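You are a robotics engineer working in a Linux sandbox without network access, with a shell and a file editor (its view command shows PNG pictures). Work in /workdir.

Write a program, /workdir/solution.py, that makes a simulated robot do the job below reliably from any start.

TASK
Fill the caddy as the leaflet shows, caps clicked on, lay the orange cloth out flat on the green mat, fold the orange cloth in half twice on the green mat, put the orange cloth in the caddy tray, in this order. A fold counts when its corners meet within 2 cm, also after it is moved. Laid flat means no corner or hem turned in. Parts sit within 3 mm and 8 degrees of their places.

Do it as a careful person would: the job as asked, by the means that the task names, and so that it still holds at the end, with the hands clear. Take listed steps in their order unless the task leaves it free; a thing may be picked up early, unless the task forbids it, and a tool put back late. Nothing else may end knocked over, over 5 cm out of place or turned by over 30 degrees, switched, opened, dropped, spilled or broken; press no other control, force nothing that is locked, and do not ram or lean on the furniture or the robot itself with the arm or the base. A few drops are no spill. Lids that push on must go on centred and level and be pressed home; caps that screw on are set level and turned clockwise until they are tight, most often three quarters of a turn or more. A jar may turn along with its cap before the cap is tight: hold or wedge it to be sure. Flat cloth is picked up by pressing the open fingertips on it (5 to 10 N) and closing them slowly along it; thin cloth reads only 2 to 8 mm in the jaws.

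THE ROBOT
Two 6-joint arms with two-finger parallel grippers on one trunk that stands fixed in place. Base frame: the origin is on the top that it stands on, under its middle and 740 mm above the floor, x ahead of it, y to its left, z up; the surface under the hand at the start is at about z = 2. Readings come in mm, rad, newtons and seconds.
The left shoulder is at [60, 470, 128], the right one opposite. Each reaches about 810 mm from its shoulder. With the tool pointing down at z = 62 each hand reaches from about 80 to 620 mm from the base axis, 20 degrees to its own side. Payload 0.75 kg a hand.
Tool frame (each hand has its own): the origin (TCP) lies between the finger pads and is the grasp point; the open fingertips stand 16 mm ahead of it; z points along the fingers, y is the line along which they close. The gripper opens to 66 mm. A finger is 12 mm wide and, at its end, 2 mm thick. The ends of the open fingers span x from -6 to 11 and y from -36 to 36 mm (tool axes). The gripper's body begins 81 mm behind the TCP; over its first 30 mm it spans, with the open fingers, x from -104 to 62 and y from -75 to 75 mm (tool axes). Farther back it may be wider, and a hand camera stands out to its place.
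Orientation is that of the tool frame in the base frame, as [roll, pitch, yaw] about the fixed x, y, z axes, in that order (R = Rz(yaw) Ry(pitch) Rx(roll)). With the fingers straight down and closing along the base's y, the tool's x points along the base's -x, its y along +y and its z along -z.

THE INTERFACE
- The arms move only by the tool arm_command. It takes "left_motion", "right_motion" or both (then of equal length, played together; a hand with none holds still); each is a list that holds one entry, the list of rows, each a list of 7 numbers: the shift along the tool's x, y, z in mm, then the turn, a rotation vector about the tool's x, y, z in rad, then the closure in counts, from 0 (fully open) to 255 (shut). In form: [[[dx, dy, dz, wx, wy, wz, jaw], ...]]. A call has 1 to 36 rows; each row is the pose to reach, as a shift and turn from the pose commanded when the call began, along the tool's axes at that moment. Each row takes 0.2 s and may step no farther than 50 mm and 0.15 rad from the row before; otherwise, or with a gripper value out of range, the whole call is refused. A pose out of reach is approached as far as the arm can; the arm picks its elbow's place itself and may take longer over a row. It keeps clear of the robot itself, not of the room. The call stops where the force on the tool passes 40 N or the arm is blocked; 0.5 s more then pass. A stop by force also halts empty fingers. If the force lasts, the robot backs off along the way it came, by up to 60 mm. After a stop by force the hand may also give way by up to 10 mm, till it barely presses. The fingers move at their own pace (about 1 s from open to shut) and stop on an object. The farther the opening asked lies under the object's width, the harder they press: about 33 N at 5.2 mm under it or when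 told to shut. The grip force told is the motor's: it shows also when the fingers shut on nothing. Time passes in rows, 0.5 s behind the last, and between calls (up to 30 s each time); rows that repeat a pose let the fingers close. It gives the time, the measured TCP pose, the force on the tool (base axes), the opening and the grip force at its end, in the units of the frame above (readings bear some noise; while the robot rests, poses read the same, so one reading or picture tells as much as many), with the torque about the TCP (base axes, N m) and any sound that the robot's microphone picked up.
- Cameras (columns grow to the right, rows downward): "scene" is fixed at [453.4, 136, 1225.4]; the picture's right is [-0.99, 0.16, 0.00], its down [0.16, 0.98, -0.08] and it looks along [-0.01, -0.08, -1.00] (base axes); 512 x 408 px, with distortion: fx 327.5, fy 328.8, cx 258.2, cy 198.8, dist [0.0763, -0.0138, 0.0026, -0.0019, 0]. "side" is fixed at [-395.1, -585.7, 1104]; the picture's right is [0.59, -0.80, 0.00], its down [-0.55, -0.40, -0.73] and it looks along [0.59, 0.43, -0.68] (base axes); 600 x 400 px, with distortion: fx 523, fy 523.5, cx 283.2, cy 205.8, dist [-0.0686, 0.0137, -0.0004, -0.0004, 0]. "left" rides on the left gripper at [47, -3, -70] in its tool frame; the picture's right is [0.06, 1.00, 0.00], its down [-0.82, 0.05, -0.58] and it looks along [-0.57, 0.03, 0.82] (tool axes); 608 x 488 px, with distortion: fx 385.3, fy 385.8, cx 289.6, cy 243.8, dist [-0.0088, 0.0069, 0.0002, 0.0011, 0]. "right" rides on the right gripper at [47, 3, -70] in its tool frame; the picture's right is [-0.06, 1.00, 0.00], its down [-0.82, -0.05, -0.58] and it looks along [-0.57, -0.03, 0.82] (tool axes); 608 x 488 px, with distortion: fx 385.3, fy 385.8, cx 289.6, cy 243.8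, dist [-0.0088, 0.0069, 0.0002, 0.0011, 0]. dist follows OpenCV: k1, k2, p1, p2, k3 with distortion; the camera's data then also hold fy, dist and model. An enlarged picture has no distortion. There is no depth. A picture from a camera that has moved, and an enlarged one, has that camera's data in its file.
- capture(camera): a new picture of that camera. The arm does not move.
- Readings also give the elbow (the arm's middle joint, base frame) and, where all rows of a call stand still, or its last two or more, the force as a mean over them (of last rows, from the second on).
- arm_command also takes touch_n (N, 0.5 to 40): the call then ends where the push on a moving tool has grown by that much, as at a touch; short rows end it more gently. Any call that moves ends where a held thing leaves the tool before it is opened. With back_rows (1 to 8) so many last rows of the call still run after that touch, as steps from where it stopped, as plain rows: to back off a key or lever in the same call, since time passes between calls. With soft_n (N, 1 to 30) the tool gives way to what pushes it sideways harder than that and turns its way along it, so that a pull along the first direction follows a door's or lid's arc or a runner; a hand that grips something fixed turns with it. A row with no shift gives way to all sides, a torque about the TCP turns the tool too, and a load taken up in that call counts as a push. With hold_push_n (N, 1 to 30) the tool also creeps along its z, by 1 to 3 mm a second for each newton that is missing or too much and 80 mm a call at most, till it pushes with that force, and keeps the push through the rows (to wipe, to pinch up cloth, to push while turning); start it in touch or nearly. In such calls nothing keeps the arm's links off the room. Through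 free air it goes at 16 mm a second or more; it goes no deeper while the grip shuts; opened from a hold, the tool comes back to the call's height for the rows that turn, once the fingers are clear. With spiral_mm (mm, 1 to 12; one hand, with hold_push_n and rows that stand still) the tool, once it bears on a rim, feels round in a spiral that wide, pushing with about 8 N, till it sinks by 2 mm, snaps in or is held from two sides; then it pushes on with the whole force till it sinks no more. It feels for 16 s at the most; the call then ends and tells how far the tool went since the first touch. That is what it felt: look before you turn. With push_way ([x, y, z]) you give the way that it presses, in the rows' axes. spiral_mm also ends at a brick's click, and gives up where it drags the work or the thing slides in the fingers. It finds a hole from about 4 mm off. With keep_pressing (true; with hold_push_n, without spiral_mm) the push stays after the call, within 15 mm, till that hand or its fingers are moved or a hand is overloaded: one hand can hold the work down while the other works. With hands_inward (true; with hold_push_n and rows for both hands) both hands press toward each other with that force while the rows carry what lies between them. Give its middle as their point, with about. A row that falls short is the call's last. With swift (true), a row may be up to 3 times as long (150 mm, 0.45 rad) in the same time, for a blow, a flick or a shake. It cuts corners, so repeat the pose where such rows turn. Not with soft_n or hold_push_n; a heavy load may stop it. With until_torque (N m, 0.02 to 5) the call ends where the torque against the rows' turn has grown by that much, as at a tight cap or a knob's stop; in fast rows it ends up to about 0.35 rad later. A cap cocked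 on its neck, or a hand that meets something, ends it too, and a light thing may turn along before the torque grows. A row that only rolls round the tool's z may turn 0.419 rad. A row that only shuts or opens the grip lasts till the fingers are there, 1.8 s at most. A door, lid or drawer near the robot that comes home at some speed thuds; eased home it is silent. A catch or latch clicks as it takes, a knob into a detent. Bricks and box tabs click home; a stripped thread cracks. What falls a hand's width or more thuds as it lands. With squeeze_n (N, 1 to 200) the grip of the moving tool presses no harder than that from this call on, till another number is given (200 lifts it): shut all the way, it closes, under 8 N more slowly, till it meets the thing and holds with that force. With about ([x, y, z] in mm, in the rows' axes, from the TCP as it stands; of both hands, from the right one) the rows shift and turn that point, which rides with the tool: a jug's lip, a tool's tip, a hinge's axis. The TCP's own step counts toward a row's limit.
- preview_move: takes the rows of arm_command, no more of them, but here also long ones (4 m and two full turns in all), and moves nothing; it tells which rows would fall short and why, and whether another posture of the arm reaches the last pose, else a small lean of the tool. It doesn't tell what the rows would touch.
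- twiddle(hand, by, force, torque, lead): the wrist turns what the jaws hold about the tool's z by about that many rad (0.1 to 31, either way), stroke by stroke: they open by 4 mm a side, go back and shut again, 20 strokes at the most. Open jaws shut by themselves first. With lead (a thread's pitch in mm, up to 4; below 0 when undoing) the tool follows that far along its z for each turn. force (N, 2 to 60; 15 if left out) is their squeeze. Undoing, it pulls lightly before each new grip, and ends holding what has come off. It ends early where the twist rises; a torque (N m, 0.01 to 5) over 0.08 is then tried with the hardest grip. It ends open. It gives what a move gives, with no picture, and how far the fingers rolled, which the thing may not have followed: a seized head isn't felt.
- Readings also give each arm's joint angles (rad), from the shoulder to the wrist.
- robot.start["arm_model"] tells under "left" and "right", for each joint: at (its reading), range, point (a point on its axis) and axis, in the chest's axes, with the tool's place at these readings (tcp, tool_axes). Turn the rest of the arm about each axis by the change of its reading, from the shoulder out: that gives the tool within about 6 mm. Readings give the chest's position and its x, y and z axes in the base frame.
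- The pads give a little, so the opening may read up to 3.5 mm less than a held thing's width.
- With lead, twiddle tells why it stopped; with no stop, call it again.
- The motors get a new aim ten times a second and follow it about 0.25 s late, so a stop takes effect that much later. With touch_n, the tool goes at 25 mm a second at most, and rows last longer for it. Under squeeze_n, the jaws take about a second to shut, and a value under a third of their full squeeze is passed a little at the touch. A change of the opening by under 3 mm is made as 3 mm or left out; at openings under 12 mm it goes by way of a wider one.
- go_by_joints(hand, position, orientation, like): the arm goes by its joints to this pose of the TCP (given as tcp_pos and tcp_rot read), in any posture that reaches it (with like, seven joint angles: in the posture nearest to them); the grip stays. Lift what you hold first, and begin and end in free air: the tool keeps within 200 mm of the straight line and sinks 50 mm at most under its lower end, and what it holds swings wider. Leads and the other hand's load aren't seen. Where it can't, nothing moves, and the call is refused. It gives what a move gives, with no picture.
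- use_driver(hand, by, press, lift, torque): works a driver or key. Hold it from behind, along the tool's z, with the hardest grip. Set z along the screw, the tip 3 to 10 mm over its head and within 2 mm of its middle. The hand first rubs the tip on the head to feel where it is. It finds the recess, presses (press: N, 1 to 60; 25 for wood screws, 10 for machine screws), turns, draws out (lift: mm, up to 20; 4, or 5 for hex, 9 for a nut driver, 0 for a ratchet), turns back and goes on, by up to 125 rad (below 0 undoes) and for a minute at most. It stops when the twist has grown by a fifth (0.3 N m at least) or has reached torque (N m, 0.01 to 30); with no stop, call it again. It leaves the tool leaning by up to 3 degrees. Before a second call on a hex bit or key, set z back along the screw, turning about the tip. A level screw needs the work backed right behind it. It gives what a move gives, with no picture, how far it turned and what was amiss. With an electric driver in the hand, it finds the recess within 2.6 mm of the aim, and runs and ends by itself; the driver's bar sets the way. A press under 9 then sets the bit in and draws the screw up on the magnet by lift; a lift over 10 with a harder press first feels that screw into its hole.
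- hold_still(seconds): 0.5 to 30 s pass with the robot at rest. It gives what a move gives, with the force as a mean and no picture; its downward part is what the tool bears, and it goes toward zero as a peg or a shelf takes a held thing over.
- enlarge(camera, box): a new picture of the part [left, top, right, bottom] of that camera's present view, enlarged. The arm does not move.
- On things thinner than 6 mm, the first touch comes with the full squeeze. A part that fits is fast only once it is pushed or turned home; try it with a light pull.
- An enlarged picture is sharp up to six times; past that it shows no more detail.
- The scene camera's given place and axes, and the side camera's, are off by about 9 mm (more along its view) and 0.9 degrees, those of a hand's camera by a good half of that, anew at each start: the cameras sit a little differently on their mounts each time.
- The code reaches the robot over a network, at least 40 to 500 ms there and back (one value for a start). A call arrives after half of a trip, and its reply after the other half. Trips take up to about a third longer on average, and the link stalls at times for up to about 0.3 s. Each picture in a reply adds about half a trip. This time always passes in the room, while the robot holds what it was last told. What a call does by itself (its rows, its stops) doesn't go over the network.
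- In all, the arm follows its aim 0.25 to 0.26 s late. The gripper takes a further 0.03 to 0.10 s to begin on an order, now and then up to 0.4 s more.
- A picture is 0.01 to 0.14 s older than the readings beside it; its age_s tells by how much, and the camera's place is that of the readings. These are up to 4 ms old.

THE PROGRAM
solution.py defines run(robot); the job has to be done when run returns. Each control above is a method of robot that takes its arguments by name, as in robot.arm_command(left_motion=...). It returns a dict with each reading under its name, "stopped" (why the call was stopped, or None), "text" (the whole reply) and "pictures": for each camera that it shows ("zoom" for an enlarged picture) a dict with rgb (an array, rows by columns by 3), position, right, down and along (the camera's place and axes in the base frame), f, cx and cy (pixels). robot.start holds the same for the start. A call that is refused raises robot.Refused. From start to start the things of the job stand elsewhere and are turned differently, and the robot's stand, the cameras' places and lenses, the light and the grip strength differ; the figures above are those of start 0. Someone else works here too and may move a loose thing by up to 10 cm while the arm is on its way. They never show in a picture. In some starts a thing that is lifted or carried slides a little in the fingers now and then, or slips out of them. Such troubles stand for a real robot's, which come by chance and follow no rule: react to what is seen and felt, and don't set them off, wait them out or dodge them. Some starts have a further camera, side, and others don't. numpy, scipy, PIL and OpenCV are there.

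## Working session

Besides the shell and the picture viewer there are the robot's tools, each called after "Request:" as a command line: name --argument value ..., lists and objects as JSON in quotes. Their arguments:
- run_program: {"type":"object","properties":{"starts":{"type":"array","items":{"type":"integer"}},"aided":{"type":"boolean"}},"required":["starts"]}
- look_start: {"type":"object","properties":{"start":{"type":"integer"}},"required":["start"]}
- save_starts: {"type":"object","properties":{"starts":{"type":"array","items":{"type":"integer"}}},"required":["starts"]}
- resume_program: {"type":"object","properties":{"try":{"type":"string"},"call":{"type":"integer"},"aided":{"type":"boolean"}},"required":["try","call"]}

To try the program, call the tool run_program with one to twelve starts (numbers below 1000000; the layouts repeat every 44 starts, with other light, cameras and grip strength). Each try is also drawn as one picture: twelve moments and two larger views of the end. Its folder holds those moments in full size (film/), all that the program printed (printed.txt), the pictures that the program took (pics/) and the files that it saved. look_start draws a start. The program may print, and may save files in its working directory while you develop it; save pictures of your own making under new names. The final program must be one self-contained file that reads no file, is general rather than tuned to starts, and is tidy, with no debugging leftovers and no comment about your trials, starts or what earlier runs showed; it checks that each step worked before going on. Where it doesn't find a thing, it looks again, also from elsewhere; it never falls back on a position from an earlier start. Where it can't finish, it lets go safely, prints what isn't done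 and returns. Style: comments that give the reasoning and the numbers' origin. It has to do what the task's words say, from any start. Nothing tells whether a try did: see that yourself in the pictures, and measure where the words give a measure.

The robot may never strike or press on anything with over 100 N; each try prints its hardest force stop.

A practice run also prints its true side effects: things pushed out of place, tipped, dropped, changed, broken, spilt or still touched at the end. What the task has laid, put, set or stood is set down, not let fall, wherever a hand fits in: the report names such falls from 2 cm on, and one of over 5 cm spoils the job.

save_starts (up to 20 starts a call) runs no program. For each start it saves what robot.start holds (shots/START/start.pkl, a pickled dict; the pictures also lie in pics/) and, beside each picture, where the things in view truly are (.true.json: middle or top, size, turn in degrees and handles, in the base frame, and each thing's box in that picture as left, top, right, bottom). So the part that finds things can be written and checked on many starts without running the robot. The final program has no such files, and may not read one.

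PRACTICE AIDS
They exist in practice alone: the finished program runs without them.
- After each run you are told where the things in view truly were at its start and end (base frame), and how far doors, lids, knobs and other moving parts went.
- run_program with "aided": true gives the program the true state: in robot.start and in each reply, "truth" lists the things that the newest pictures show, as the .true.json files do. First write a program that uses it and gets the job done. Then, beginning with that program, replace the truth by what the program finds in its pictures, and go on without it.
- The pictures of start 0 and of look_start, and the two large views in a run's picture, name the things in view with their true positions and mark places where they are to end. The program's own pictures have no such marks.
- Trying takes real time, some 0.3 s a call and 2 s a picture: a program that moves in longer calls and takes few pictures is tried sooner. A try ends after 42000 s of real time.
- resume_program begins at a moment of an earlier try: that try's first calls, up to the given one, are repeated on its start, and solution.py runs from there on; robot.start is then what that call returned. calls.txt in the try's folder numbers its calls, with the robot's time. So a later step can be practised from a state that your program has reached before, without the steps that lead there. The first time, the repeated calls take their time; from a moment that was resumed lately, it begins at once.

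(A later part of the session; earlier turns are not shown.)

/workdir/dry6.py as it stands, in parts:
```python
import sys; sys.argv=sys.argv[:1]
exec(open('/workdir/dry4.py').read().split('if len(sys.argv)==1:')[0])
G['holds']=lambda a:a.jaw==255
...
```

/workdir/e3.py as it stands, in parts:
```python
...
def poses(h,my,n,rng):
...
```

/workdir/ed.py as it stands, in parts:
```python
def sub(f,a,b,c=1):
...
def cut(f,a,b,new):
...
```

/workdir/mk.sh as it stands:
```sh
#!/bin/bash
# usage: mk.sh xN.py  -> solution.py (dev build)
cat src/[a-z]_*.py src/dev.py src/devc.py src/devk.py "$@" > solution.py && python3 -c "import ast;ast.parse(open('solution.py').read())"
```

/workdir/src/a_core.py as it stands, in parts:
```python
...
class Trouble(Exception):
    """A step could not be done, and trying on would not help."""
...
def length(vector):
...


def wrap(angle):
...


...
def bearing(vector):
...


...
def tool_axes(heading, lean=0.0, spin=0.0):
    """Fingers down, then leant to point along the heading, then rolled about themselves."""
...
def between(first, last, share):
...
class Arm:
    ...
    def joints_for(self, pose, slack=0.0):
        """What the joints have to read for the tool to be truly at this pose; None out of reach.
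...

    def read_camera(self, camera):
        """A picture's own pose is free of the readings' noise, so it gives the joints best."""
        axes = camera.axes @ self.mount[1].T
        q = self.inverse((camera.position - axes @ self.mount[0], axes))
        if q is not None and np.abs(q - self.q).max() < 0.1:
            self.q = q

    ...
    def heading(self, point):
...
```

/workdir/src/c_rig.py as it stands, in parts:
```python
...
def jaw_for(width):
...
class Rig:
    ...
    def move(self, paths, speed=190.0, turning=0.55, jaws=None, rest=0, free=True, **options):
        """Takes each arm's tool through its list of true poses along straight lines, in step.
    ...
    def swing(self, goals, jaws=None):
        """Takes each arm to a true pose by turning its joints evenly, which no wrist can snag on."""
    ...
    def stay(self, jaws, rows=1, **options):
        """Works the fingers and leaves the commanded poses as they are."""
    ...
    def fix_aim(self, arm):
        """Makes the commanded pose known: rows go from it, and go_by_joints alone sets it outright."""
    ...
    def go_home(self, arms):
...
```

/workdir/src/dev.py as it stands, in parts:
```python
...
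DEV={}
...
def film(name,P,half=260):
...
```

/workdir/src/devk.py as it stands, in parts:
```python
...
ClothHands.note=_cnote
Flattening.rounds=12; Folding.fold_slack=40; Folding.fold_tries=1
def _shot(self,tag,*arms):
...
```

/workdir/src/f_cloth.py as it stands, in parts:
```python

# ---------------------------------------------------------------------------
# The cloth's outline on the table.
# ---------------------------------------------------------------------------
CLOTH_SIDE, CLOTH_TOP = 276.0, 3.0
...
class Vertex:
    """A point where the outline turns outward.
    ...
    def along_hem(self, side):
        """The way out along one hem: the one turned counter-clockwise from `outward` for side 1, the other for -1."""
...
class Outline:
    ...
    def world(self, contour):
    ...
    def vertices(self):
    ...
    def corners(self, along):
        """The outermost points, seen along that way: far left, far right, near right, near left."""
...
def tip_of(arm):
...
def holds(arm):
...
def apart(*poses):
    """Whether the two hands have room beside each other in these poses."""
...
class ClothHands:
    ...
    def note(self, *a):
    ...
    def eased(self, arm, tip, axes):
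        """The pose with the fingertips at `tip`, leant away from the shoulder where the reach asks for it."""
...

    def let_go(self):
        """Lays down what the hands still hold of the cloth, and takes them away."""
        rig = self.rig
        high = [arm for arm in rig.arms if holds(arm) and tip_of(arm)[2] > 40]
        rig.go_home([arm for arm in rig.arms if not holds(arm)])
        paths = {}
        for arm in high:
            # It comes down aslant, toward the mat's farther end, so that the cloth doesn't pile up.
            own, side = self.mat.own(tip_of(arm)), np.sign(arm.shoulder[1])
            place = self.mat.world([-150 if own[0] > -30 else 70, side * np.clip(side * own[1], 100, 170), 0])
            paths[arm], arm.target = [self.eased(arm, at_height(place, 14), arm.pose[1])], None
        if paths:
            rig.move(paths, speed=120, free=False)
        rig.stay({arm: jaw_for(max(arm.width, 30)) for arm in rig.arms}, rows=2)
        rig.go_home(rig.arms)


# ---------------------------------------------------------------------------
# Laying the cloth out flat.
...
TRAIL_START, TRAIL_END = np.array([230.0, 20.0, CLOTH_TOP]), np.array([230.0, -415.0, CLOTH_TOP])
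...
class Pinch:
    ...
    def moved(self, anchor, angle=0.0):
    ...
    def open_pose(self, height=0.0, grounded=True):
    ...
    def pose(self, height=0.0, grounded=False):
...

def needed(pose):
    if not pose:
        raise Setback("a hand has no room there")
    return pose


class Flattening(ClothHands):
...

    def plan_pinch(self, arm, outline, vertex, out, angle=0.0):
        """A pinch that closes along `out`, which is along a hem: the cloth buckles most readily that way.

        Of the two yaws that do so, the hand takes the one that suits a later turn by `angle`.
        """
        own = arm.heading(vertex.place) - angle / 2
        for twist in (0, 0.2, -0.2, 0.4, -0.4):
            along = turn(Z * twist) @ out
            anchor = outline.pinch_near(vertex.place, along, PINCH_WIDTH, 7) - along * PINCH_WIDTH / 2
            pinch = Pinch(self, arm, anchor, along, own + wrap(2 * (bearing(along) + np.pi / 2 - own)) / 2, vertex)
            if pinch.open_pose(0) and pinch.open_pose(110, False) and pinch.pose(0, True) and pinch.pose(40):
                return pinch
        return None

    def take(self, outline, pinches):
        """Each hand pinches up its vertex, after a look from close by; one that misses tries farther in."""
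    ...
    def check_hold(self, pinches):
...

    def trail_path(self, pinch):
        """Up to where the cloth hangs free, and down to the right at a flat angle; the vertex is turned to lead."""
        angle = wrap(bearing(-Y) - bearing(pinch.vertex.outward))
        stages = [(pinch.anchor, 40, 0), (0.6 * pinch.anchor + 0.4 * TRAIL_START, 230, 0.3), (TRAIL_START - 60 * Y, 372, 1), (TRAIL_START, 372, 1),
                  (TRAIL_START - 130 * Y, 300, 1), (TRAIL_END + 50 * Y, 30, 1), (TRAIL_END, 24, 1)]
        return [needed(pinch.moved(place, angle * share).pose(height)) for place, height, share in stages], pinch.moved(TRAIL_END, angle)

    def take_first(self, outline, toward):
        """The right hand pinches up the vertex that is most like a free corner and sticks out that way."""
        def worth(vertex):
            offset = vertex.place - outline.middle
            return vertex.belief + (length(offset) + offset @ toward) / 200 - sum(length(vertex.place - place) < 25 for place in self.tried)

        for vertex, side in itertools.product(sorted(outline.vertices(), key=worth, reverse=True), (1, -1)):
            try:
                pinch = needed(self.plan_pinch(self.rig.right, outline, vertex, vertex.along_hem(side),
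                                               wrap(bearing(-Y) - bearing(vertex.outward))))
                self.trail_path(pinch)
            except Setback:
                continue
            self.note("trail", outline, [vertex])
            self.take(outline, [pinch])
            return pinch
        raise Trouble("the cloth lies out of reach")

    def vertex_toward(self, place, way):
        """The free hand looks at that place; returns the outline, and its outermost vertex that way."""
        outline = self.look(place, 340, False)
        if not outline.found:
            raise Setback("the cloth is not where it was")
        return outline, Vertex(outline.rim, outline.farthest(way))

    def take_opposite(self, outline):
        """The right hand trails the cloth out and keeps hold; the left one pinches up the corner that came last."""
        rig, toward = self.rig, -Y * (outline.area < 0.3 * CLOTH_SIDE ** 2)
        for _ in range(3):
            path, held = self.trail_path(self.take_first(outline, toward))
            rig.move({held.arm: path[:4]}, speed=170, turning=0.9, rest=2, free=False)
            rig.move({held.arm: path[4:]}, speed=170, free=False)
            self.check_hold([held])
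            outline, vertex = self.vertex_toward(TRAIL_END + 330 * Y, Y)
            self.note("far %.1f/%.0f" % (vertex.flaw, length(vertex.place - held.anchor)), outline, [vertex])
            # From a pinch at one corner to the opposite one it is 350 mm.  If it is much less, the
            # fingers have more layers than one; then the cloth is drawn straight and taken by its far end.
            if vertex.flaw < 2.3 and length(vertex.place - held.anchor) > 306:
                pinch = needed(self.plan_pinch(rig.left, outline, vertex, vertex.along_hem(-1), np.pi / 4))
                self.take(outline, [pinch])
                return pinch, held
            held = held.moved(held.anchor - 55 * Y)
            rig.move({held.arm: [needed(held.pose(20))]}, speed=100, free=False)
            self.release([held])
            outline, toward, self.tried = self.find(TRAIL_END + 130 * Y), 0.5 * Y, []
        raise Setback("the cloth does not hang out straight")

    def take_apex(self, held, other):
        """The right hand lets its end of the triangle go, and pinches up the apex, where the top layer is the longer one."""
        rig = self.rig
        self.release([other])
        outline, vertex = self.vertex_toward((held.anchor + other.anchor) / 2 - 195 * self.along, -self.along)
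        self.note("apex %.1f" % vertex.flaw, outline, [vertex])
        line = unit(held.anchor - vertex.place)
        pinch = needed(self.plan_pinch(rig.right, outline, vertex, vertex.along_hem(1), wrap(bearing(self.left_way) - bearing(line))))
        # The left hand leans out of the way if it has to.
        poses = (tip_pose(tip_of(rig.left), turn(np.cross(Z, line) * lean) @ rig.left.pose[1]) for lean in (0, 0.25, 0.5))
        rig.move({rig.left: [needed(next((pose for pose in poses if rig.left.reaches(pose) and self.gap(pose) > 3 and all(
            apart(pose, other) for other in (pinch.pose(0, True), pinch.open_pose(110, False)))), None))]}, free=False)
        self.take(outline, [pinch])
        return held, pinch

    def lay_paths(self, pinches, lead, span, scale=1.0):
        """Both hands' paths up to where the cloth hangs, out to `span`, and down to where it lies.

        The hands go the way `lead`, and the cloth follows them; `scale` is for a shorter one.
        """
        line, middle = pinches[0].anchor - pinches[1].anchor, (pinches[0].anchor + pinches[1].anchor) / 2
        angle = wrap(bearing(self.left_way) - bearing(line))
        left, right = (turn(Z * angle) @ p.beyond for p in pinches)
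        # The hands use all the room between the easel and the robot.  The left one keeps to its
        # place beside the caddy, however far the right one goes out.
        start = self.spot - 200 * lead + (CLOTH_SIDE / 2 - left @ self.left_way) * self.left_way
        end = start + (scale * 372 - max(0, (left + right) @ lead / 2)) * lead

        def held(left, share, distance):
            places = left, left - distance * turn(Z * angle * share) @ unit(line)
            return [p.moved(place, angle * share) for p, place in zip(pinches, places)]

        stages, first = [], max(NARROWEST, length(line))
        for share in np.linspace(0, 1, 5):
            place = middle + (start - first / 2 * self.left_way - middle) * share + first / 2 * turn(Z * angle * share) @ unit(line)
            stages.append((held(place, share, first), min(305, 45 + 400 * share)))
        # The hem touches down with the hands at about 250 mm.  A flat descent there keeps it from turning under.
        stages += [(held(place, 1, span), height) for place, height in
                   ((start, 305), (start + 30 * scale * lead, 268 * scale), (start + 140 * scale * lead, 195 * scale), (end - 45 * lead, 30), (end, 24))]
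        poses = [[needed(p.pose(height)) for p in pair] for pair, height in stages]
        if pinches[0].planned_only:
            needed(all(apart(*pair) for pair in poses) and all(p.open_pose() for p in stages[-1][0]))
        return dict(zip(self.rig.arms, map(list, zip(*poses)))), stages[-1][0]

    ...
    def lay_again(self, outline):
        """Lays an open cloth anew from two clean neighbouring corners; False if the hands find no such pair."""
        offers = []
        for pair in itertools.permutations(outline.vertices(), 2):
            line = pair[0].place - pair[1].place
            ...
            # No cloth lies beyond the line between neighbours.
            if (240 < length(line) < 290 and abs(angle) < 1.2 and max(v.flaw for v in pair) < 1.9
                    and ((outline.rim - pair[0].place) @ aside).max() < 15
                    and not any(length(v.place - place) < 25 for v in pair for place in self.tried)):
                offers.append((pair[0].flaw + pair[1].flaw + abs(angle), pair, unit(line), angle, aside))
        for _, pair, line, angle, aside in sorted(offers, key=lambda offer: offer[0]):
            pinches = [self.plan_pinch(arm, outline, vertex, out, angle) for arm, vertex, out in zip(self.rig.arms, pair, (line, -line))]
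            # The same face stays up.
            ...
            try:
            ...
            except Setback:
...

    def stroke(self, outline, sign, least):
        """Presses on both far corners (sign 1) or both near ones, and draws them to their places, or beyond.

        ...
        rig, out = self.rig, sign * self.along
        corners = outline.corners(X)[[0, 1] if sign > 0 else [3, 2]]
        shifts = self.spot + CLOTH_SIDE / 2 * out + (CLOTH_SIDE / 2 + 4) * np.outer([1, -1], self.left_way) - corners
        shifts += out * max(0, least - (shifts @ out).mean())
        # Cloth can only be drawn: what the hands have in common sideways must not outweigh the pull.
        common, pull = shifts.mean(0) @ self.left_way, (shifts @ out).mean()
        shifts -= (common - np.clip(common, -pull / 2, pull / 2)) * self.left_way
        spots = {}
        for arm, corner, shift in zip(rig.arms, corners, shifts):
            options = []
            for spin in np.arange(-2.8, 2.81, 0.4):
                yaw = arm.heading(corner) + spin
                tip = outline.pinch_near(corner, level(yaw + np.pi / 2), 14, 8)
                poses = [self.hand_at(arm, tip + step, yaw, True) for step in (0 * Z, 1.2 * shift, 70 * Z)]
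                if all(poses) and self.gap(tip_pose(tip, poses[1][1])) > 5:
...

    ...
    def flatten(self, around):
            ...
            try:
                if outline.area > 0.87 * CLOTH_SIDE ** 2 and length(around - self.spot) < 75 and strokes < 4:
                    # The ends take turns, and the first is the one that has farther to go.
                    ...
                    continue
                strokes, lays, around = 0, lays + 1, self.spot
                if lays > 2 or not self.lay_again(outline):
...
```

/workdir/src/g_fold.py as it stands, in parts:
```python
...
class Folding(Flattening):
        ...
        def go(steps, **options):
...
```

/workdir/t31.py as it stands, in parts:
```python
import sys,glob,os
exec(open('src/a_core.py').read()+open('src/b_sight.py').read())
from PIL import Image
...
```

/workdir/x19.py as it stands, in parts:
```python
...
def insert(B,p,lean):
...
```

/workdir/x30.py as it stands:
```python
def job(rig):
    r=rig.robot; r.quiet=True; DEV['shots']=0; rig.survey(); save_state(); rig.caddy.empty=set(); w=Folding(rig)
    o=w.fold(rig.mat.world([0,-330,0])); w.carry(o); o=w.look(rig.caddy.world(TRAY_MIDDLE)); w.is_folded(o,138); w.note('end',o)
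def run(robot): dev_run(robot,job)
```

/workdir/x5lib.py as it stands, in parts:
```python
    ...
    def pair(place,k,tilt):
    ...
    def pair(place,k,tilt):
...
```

```bash
cd /workdir; cp src/f_cloth.py f_cloth_v5.py; cat > /tmp/e.py <<'EOF'
import sys; sys.path.insert(0,'/workdir')
from ed import *
F='f_cloth.py'
sub('a_core.py','''    def read_camera(self, camera):''','''    def follows(self, poses):
        """Whether the tool can go through these poses along straight lines, with no joint passing its end."""
        plan = [self.joints_for(between(a, b, share), 0.05) for a, b in zip(poses, poses[1:]) for share in np.linspace(0, 1, 7)]
        return all(q is not None for q in plan) and np.abs(np.diff(plan, axis=0)).max() < 1.2

    def read_camera(self, camera):''')
cut(F,'    def let_go(self):','# ---------------------------------------------------------------------------\n# Laying the cloth out flat.','''    def let_go(self):
        """Lays down what the hands still hold of the cloth, and takes them away."""
        rig = self.rig
        last = next((arm for arm in rig.arms if holds(arm) and tip_of(arm)[2] > 40), None)
        others = [arm for arm in rig.arms if arm is not last]
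        rig.stay({arm: jaw_for(max(arm.width, 40)) for arm in others}, rows=2)
        rig.go_home(others)
        if last:
            # It comes down aslant, toward the mat's farther end, so that the cloth doesn't pile up.
            own, side = self.mat.own(tip_of(last)), np.sign(last.shoulder[1])
            place = self.mat.world([-150 if own[0] > -30 else 30, 130 * side, 16])
            rig.fix_aim(last)
            rig.swing({last: self.eased(last, place, tool_axes(last.heading(place)))})
            rig.stay({last: jaw_for(40)}, rows=2)
            rig.go_home([last])


''')
sub(F,'''    def plan_pinch(self, arm, outline, vertex, out, angle=0.0):''','''    def plan_pinch(self, arm, outline, vertex, out, angle=0.0, upright=False):''')
sub(F,'''            if pinch.open_pose(0) and pinch.open_pose(110, False) and pinch.pose(0, True) and pinch.pose(40):
                return pinch''','''            if (pinch.open_pose(0) and pinch.open_pose(110, False) and pinch.pose(0, True) and pinch.pose(40)
                    and (not upright or (abs(twist) < 0.3 and pinch.open_pose(0)[1][2, 2] < -np.cos(0.22)))):
                return pinch''')
cut(F,'    def trail_path(self, pinch):','    def vertex_toward','''    def trail_path(self, pinch):
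        """Up to where the cloth hangs free, and down to the right at a flat angle; the vertex is turned to lead."""
        angle = trail_turn(pinch.vertex)
        stages = [(pinch.anchor, 40, 0), (0.6 * pinch.anchor + 0.4 * TRAIL_START, 230, 0.3), (TRAIL_START - 60 * Y, 372, 1), (TRAIL_START, 372, 1),
                  (TRAIL_START - 130 * Y, 300, 1), (TRAIL_END + 50 * Y, 30, 1), (TRAIL_END, 24, 1)]
        path = [needed(pinch.moved(place, angle * share).pose(height)) for place, height, share in stages]
        return needed(pinch.arm.follows(path) and path), pinch.moved(TRAIL_END, angle)

    def take_first(self, outline):
        """The right hand pinches up the vertex that is most like a free corner and sticks out on its side."""
        def worth(vertex):
            offset = vertex.place - outline.middle
            return (vertex.belief + (length(offset) - offset[1] * (1 if outline.area < 0.3 * CLOTH_SIDE ** 2 else 0.4)) / 200
                    - sum(length(vertex.place - place) < 25 for place in self.tried))

        for vertex, side in itertools.product(sorted(outline.vertices(), key=worth, reverse=True), (1, -1)):
            try:
                pinch = needed(self.plan_pinch(self.rig.right, outline, vertex, vertex.along_hem(side), trail_turn(vertex)))
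                self.trail_path(pinch)
            except Setback:
                continue
            self.note("trail", outline, [vertex])
            self.take(outline, [pinch])
            return pinch
        raise Trouble("the cloth lies out of reach")

''')
sub(F,'''def needed(pose):''','''def trail_turn(vertex):
    """The turn that has a vertex lead the trail, as far as the wrist allows."""
    return np.clip(wrap(bearing(-Y) - bearing(vertex.outward)), -1.6, 1.6)


def needed(pose):''')
cut(F,'    def take_opposite(self, outline):','    def take_apex','''    def take_opposite(self, outline):
        """The right hand trails the cloth out and keeps hold; the left one pinches up the corner that came last."""
        rig = self.rig
        path, held = self.trail_path(self.take_first(outline))
        rig.move({held.arm: path[:4]}, speed=170, turning=0.9, rest=2, free=False)
        rig.move({held.arm: path[4:]}, speed=170, free=False)
        self.check_hold([held])
        outline, vertex = self.vertex_toward(TRAIL_END + 330 * Y, Y)
        # The hem on the far side will be the side hem.  Where the hand must lean, it can pinch only along the other.
        pinch = needed(self.plan_pinch(rig.left, outline, vertex, vertex.along_hem(1), np.pi / 4, True)
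                       or self.plan_pinch(rig.left, outline, vertex, vertex.along_hem(-1), np.pi / 4))
        self.note("far %.1f/%.0f%s" % (vertex.flaw, length(vertex.place - held.anchor), "S" if pinch.out[0] < 0 else "T"), outline, [vertex])
        self.take(outline, [pinch])
        return pinch, held

''')
sub(F,'vertex.along_hem(1), wrap(bearing(self.left_way) - bearing(line))))','vertex.along_hem(-1), wrap(bearing(self.left_way) - bearing(line))))')
sub(F,'''        end = start + (scale * 372 - max(0, (left + right) @ lead / 2)) * lead
''','''        gathered = max(0, (left + right) @ lead / 2)
        end, scale = start + (scale * 372 - gathered) * lead, scale - (scale == 1) * gathered / CLOTH_SIDE
''')
sub(F,'''        if pinches[0].planned_only:
            needed(all(apart(*pair) for pair in poses) and all(p.open_pose() for p in stages[-1][0]))
        return dict(zip(self.rig.arms, map(list, zip(*poses)))), stages[-1][0]''','''        paths = dict(zip(self.rig.arms, map(list, zip(*poses))))
        if pinches[0].planned_only:
            needed(all(apart(*pair) for pair in poses) and all(arm.follows(path) for arm, path in paths.items()))
        return paths, stages[-1][0]''')
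sub(F,'''(240 < length(line) < 290 and abs(angle) < 1.2 and''','''(225 < length(line) < 290 and abs(angle) < 1.75 and''')
sub(F,'''offers.append((pair[0].flaw + pair[1].flaw + abs(angle), pair,''','''offers.append((pair[0].flaw + pair[1].flaw + abs(angle) / 2 + (CLOTH_SIDE - length(line)) / 20, pair,''')
sub(F,'''            pinches = [self.plan_pinch(arm, outline, vertex, out, angle) for arm, vertex, out in zip(self.rig.arms, pair, (line, -line))]''','''            pinches = [self.plan_pinch(arm, outline, vertex, vertex.along_hem(side), angle) for arm, vertex, side in
                       zip(self.rig.arms, pair, np.sign(np.cross(line, aside)[2]) * np.array([1, -1]))]''')
cut(F,'                if outline.area > 0.87 * CLOTH_SIDE ** 2','                strokes, lays, around = 0','''                corners = outline.corners(X)
                sides = length(corners - np.roll(corners, 1, 0))
                if outline.area > 0.82 * CLOTH_SIDE ** 2 and sides[1::2].mean() > 243 and length(around - self.spot) < 75 and strokes < 4:
                    # The ends take turns, and the first is the one that has farther to go.  A hem
                    # that is turned under at the other end takes twice its width to unroll.
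                    sign = -sign if strokes else np.sign((self.spot - around) @ self.along)
                    others = corners[[2, 3] if sign > 0 else [0, 1]]
                    strokes += 1
                    self.note("smooth", outline)
                    least = 36 if max(Vertex(outline.rim, c).flaw for c in others) > 1.9 else 8
                    self.stroke(outline, sign, np.clip(2 * (CLOTH_SIDE - 4 - sides[::2].mean()), least, 52))
                    continue
''')
EOF
python3 /tmp/e.py; cat >> src/devk.py <<'EOF'
_cn=ClothHands.note
def _cnote2(self,tag,o=None,pair=()):
    _cn(self,tag,o,pair)
    if tag.startswith('taut') and DEV.get('hangs') and not DEV.get('dry'):
        P=(tip_of(self.rig.left)+tip_of(self.rig.right))/2-120*Z
        film('side' if 'side' in self.rig.fixed_cameras else 'scene',P,220)
ClothHands.note=_cnote2
EOF
sed -i "s/DEV\['shots'\]=0;/DEV['shots']=0; DEV['hangs']=1;/" x30.py; sed -i 's/Flattening.rounds=12/Flattening.rounds=8/' src/devk.py; ./mk.sh x30.py; cat dry6.py | head -50
```

```text
import sys; sys.argv=sys.argv[:1]
exec(open('/workdir/dry4.py').read().split('if len(sys.argv)==1:')[0])
G['holds']=lambda a:a.jaw==255
def poly(*K):
    K=[at_height(k,3) for k in K]; K.append(K[0]); return np.vstack([np.linspace(K[k],K[k+1],30) for k in range(len(K)-1)])
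def note2(s,tag,o=None,pair=()):
    S['tag']=tag[:12]
    if tag=='shut': print('    shut',[(a.name[0],tip_of(a)[:2].round().tolist(),'lean %.2f'%np.arccos(-a.pose[1][2,2]),'q5 %.1f'%a.q[5]) for a in s.rig.arms if a.jaw==255])
ClothHands.note=note2
_lk=ClothHands.look
def look(s,around,d=470,whole=True):
    if not whole:
        if holds(s.rig.right) or s.rig.right.jaw==255 and s.rig.left.jaw!=255:
            t=tip_of(s.rig.right); c=t+[S['dx'],S['L'],0]; S['poly']=poly(t,c+[-90,-90,0],c,c+[90,-90,0])
        else:
            l,r=tip_of(s.rig.left),tip_of(s.rig.right); S['poly']=poly(l+30*Y,(l+r)/2-200*X+S['dx']*Y,r-30*Y)
    return _lk(s,around,d,whole)
ClothHands.look=look
for my in (-40,-90,-140):
  for hx,hy,a,dx,L in ((330,-400,0,0,350),(280,-457,.6,55,330),(420,-345,-.6,-25,355)):
    rig,w=make(my); S['dx']=dx; S['L']=L; print(my,hx,hy); c=np.array([hx,hy,0.]); R=turn(Z*a)
    S['poly']=poly(*(c+R@np.array(v,float) for v in ((30,-100,0),(70,-40,0),(60,80,0),(-50,90,0),(-30,-60,0)))); S['C']=S['poly'][:120:30]; o=w.look(c)
    attempt('open',lambda:w.open_up(o))
    if dx==0:
      for a in rig.arms: a.jaw=0
      for ddx,aa in ((0,0),(18,.12),(-18,-.12)):
        S['poly']=rect(w.spot+ddx*X,level(aa),276,276); S['C']=S['poly'][:120:30]; o=w.look(w.spot); w.tried=[]; attempt('again',lambda:print('  again',w.lay_again(o)))
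```

```bash
cd /workdir; timeout 550 python3 dry6.py 2>&1 | cut -c1-200 | head -90
```

```text
-40 330 -400
    shut [('r', [346.0, -475.0], 'lean 0.00', 'q5 -0.9')]
    shut [('l', [238.0, -93.0], 'lean 0.15', 'q5 1.2'), ('r', [230.0, -415.0], 'lean 0.00', 'q5 -0.4')]
    shut [('l', [433.0, 46.0], 'lean 0.00', 'q5 1.5'), ('r', [258.0, -141.0], 'lean 0.00', 'q5 0.3')]
    shut [('l', [241.0, 70.0], 'lean 0.00', 'q5 0.4'), ('r', [242.0, -181.0], 'lean 0.00', 'q5 -0.6')]
  again True
    shut [('l', [470.0, 84.0], 'lean 0.00', 'q5 0.7'), ('r', [498.0, -160.0], 'lean 0.35', 'q5 -0.9')]
  again True
    shut [('l', [464.0, 57.0], 'lean 0.05', 'q5 0.9'), ('r', [433.0, -193.0], 'lean 0.00', 'q5 -0.8')]
  again True
-40 280 -457
    shut [('r', [337.0, -509.0], 'lean 0.00', 'q5 -1.8')]
    shut [('l', [278.0, -112.0], 'lean 0.25', 'q5 -0.5'), ('r', [230.0, -415.0], 'lean 0.00', 'q5 -0.5')]
    shut [('l', [413.0, 42.0], 'lean 0.00', 'q5 -0.2'), ('r', [238.0, -92.0], 'lean 0.00', 'q5 0.5')]
-40 420 -345
    shut [('r', [391.0, -415.0], 'lean 0.00', 'q5 -0.2')]
    shut [('l', [213.0, -88.0], 'lean 0.05', 'q5 1.1'), ('r', [230.0, -415.0], 'lean 0.00', 'q5 -0.5')]
    shut [('l', [433.0, 44.0], 'lean 0.00', 'q5 1.5'), ('r', [260.0, -160.0], 'lean 0.00', 'q5 0.2')]
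-90 330 -400
    shut [('r', [346.0, -475.0], 'lean 0.00', 'q5 -0.9')]
    shut [('l', [238.0, -93.0], 'lean 0.15', 'q5 1.2'), ('r', [230.0, -415.0], 'lean 0.00', 'q5 -0.4')]
    shut [('l', [433.0, 46.0], 'lean 0.00', 'q5 1.5'), ('r', [258.0, -141.0], 'lean 0.00', 'q5 0.3')]
    shut [('l', [241.0, 70.0], 'lean 0.00', 'q5 0.4'), ('r', [242.0, -181.0], 'lean 0.00', 'q5 -0.6')]
  again True
    shut [('l', [244.0, 56.0], 'lean 0.00', 'q5 0.3'), ('r', [275.0, -192.0], 'lean 0.00', 'q5 -0.8')]
  again True
    shut [('l', [464.0, 57.0], 'lean 0.05', 'q5 0.9'), ('r', [433.0, -193.0], 'lean 0.00', 'q5 -0.8')]
  again True
-90 280 -457
    shut [('r', [337.0, -509.0], 'lean 0.00', 'q5 -1.8')]
    shut [('l', [278.0, -112.0], 'lean 0.25', 'q5 -0.5'), ('r', [230.0, -415.0], 'lean 0.00', 'q5 -0.5')]
    shut [('l', [413.0, 42.0], 'lean 0.00', 'q5 -0.2'), ('r', [238.0, -92.0], 'lean 0.00', 'q5 0.5')]
-90 420 -345
    shut [('r', [391.0, -415.0], 'lean 0.00', 'q5 -0.2')]
    shut [('l', [213.0, -88.0], 'lean 0.05', 'q5 1.1'), ('r', [230.0, -415.0], 'lean 0.00', 'q5 -0.5')]
    shut [('l', [433.0, 44.0], 'lean 0.00', 'q5 1.5'), ('r', [260.0, -160.0], 'lean 0.00', 'q5 0.2')]
-140 330 -400
    shut [('r', [346.0, -475.0], 'lean 0.00', 'q5 -0.9')]
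    shut [('l', [238.0, -93.0], 'lean 0.15', 'q5 1.2'), ('r', [230.0, -415.0], 'lean 0.00', 'q5 -0.4')]
    shut [('l', [433.0, 19.0], 'lean 0.10', 'q5 1.4'), ('r', [258.0, -168.0], 'lean 0.00', 'q5 0.2')]
    shut [('l', [242.0, 43.0], 'lean 0.00', 'q5 0.4'), ('r', [241.0, -207.0], 'lean 0.00', 'q5 -0.5')]
  again True
    shut [('l', [246.0, 29.0], 'lean 0.00', 'q5 0.3'), ('r', [274.0, -218.0], 'lean 0.00', 'q5 -0.8')]
  again True
    shut [('l', [238.0, 55.0], 'lean 0.00', 'q5 0.6'), ('r', [208.0, -194.0], 'lean 0.00', 'q5 -0.4')]
  again True
-140 280 -457
    shut [('r', [337.0, -509.0], 'lean 0.00', 'q5 -1.8')]
    shut [('l', [278.0, -112.0], 'lean 0.25', 'q5 -0.5'), ('r', [230.0, -415.0], 'lean 0.00', 'q5 -0.5')]
    shut [('l', [413.0, 15.0], 'lean 0.05', 'q5 -0.2'), ('r', [238.0, -119.0], 'lean 0.00', 'q5 0.4')]
-140 420 -345
    shut [('r', [391.0, -415.0], 'lean 0.00', 'q5 -0.2')]
    shut [('l', [213.0, -88.0], 'lean 0.05', 'q5 1.1'), ('r', [230.0, -415.0], 'lean 0.00', 'q5 -0.5')]
    shut [('l', [433.0, 17.0], 'lean 0.10', 'q5 1.5'), ('r', [260.0, -187.0], 'lean 0.00', 'q5 0.1')]
```

```bash
cd /workdir; cat >> src/devk.py <<'EOF'
def _cnote3(self,tag,o=None,pair=()):
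    _cnote2(self,tag,o,pair)
    if tag.startswith(('trail','pair','smooth')) and self.rig.robot.last.get('time_s',0)>DEV.get('cap',1e9): raise Trouble('dev cap')
ClothHands.note=_cnote3
EOF
sed -i "s/DEV\['shots'\]=0;/DEV['shots']=0; DEV['cap']=320;/" x30.py; ./mk.sh x30.py
```

```text
(no output)
```

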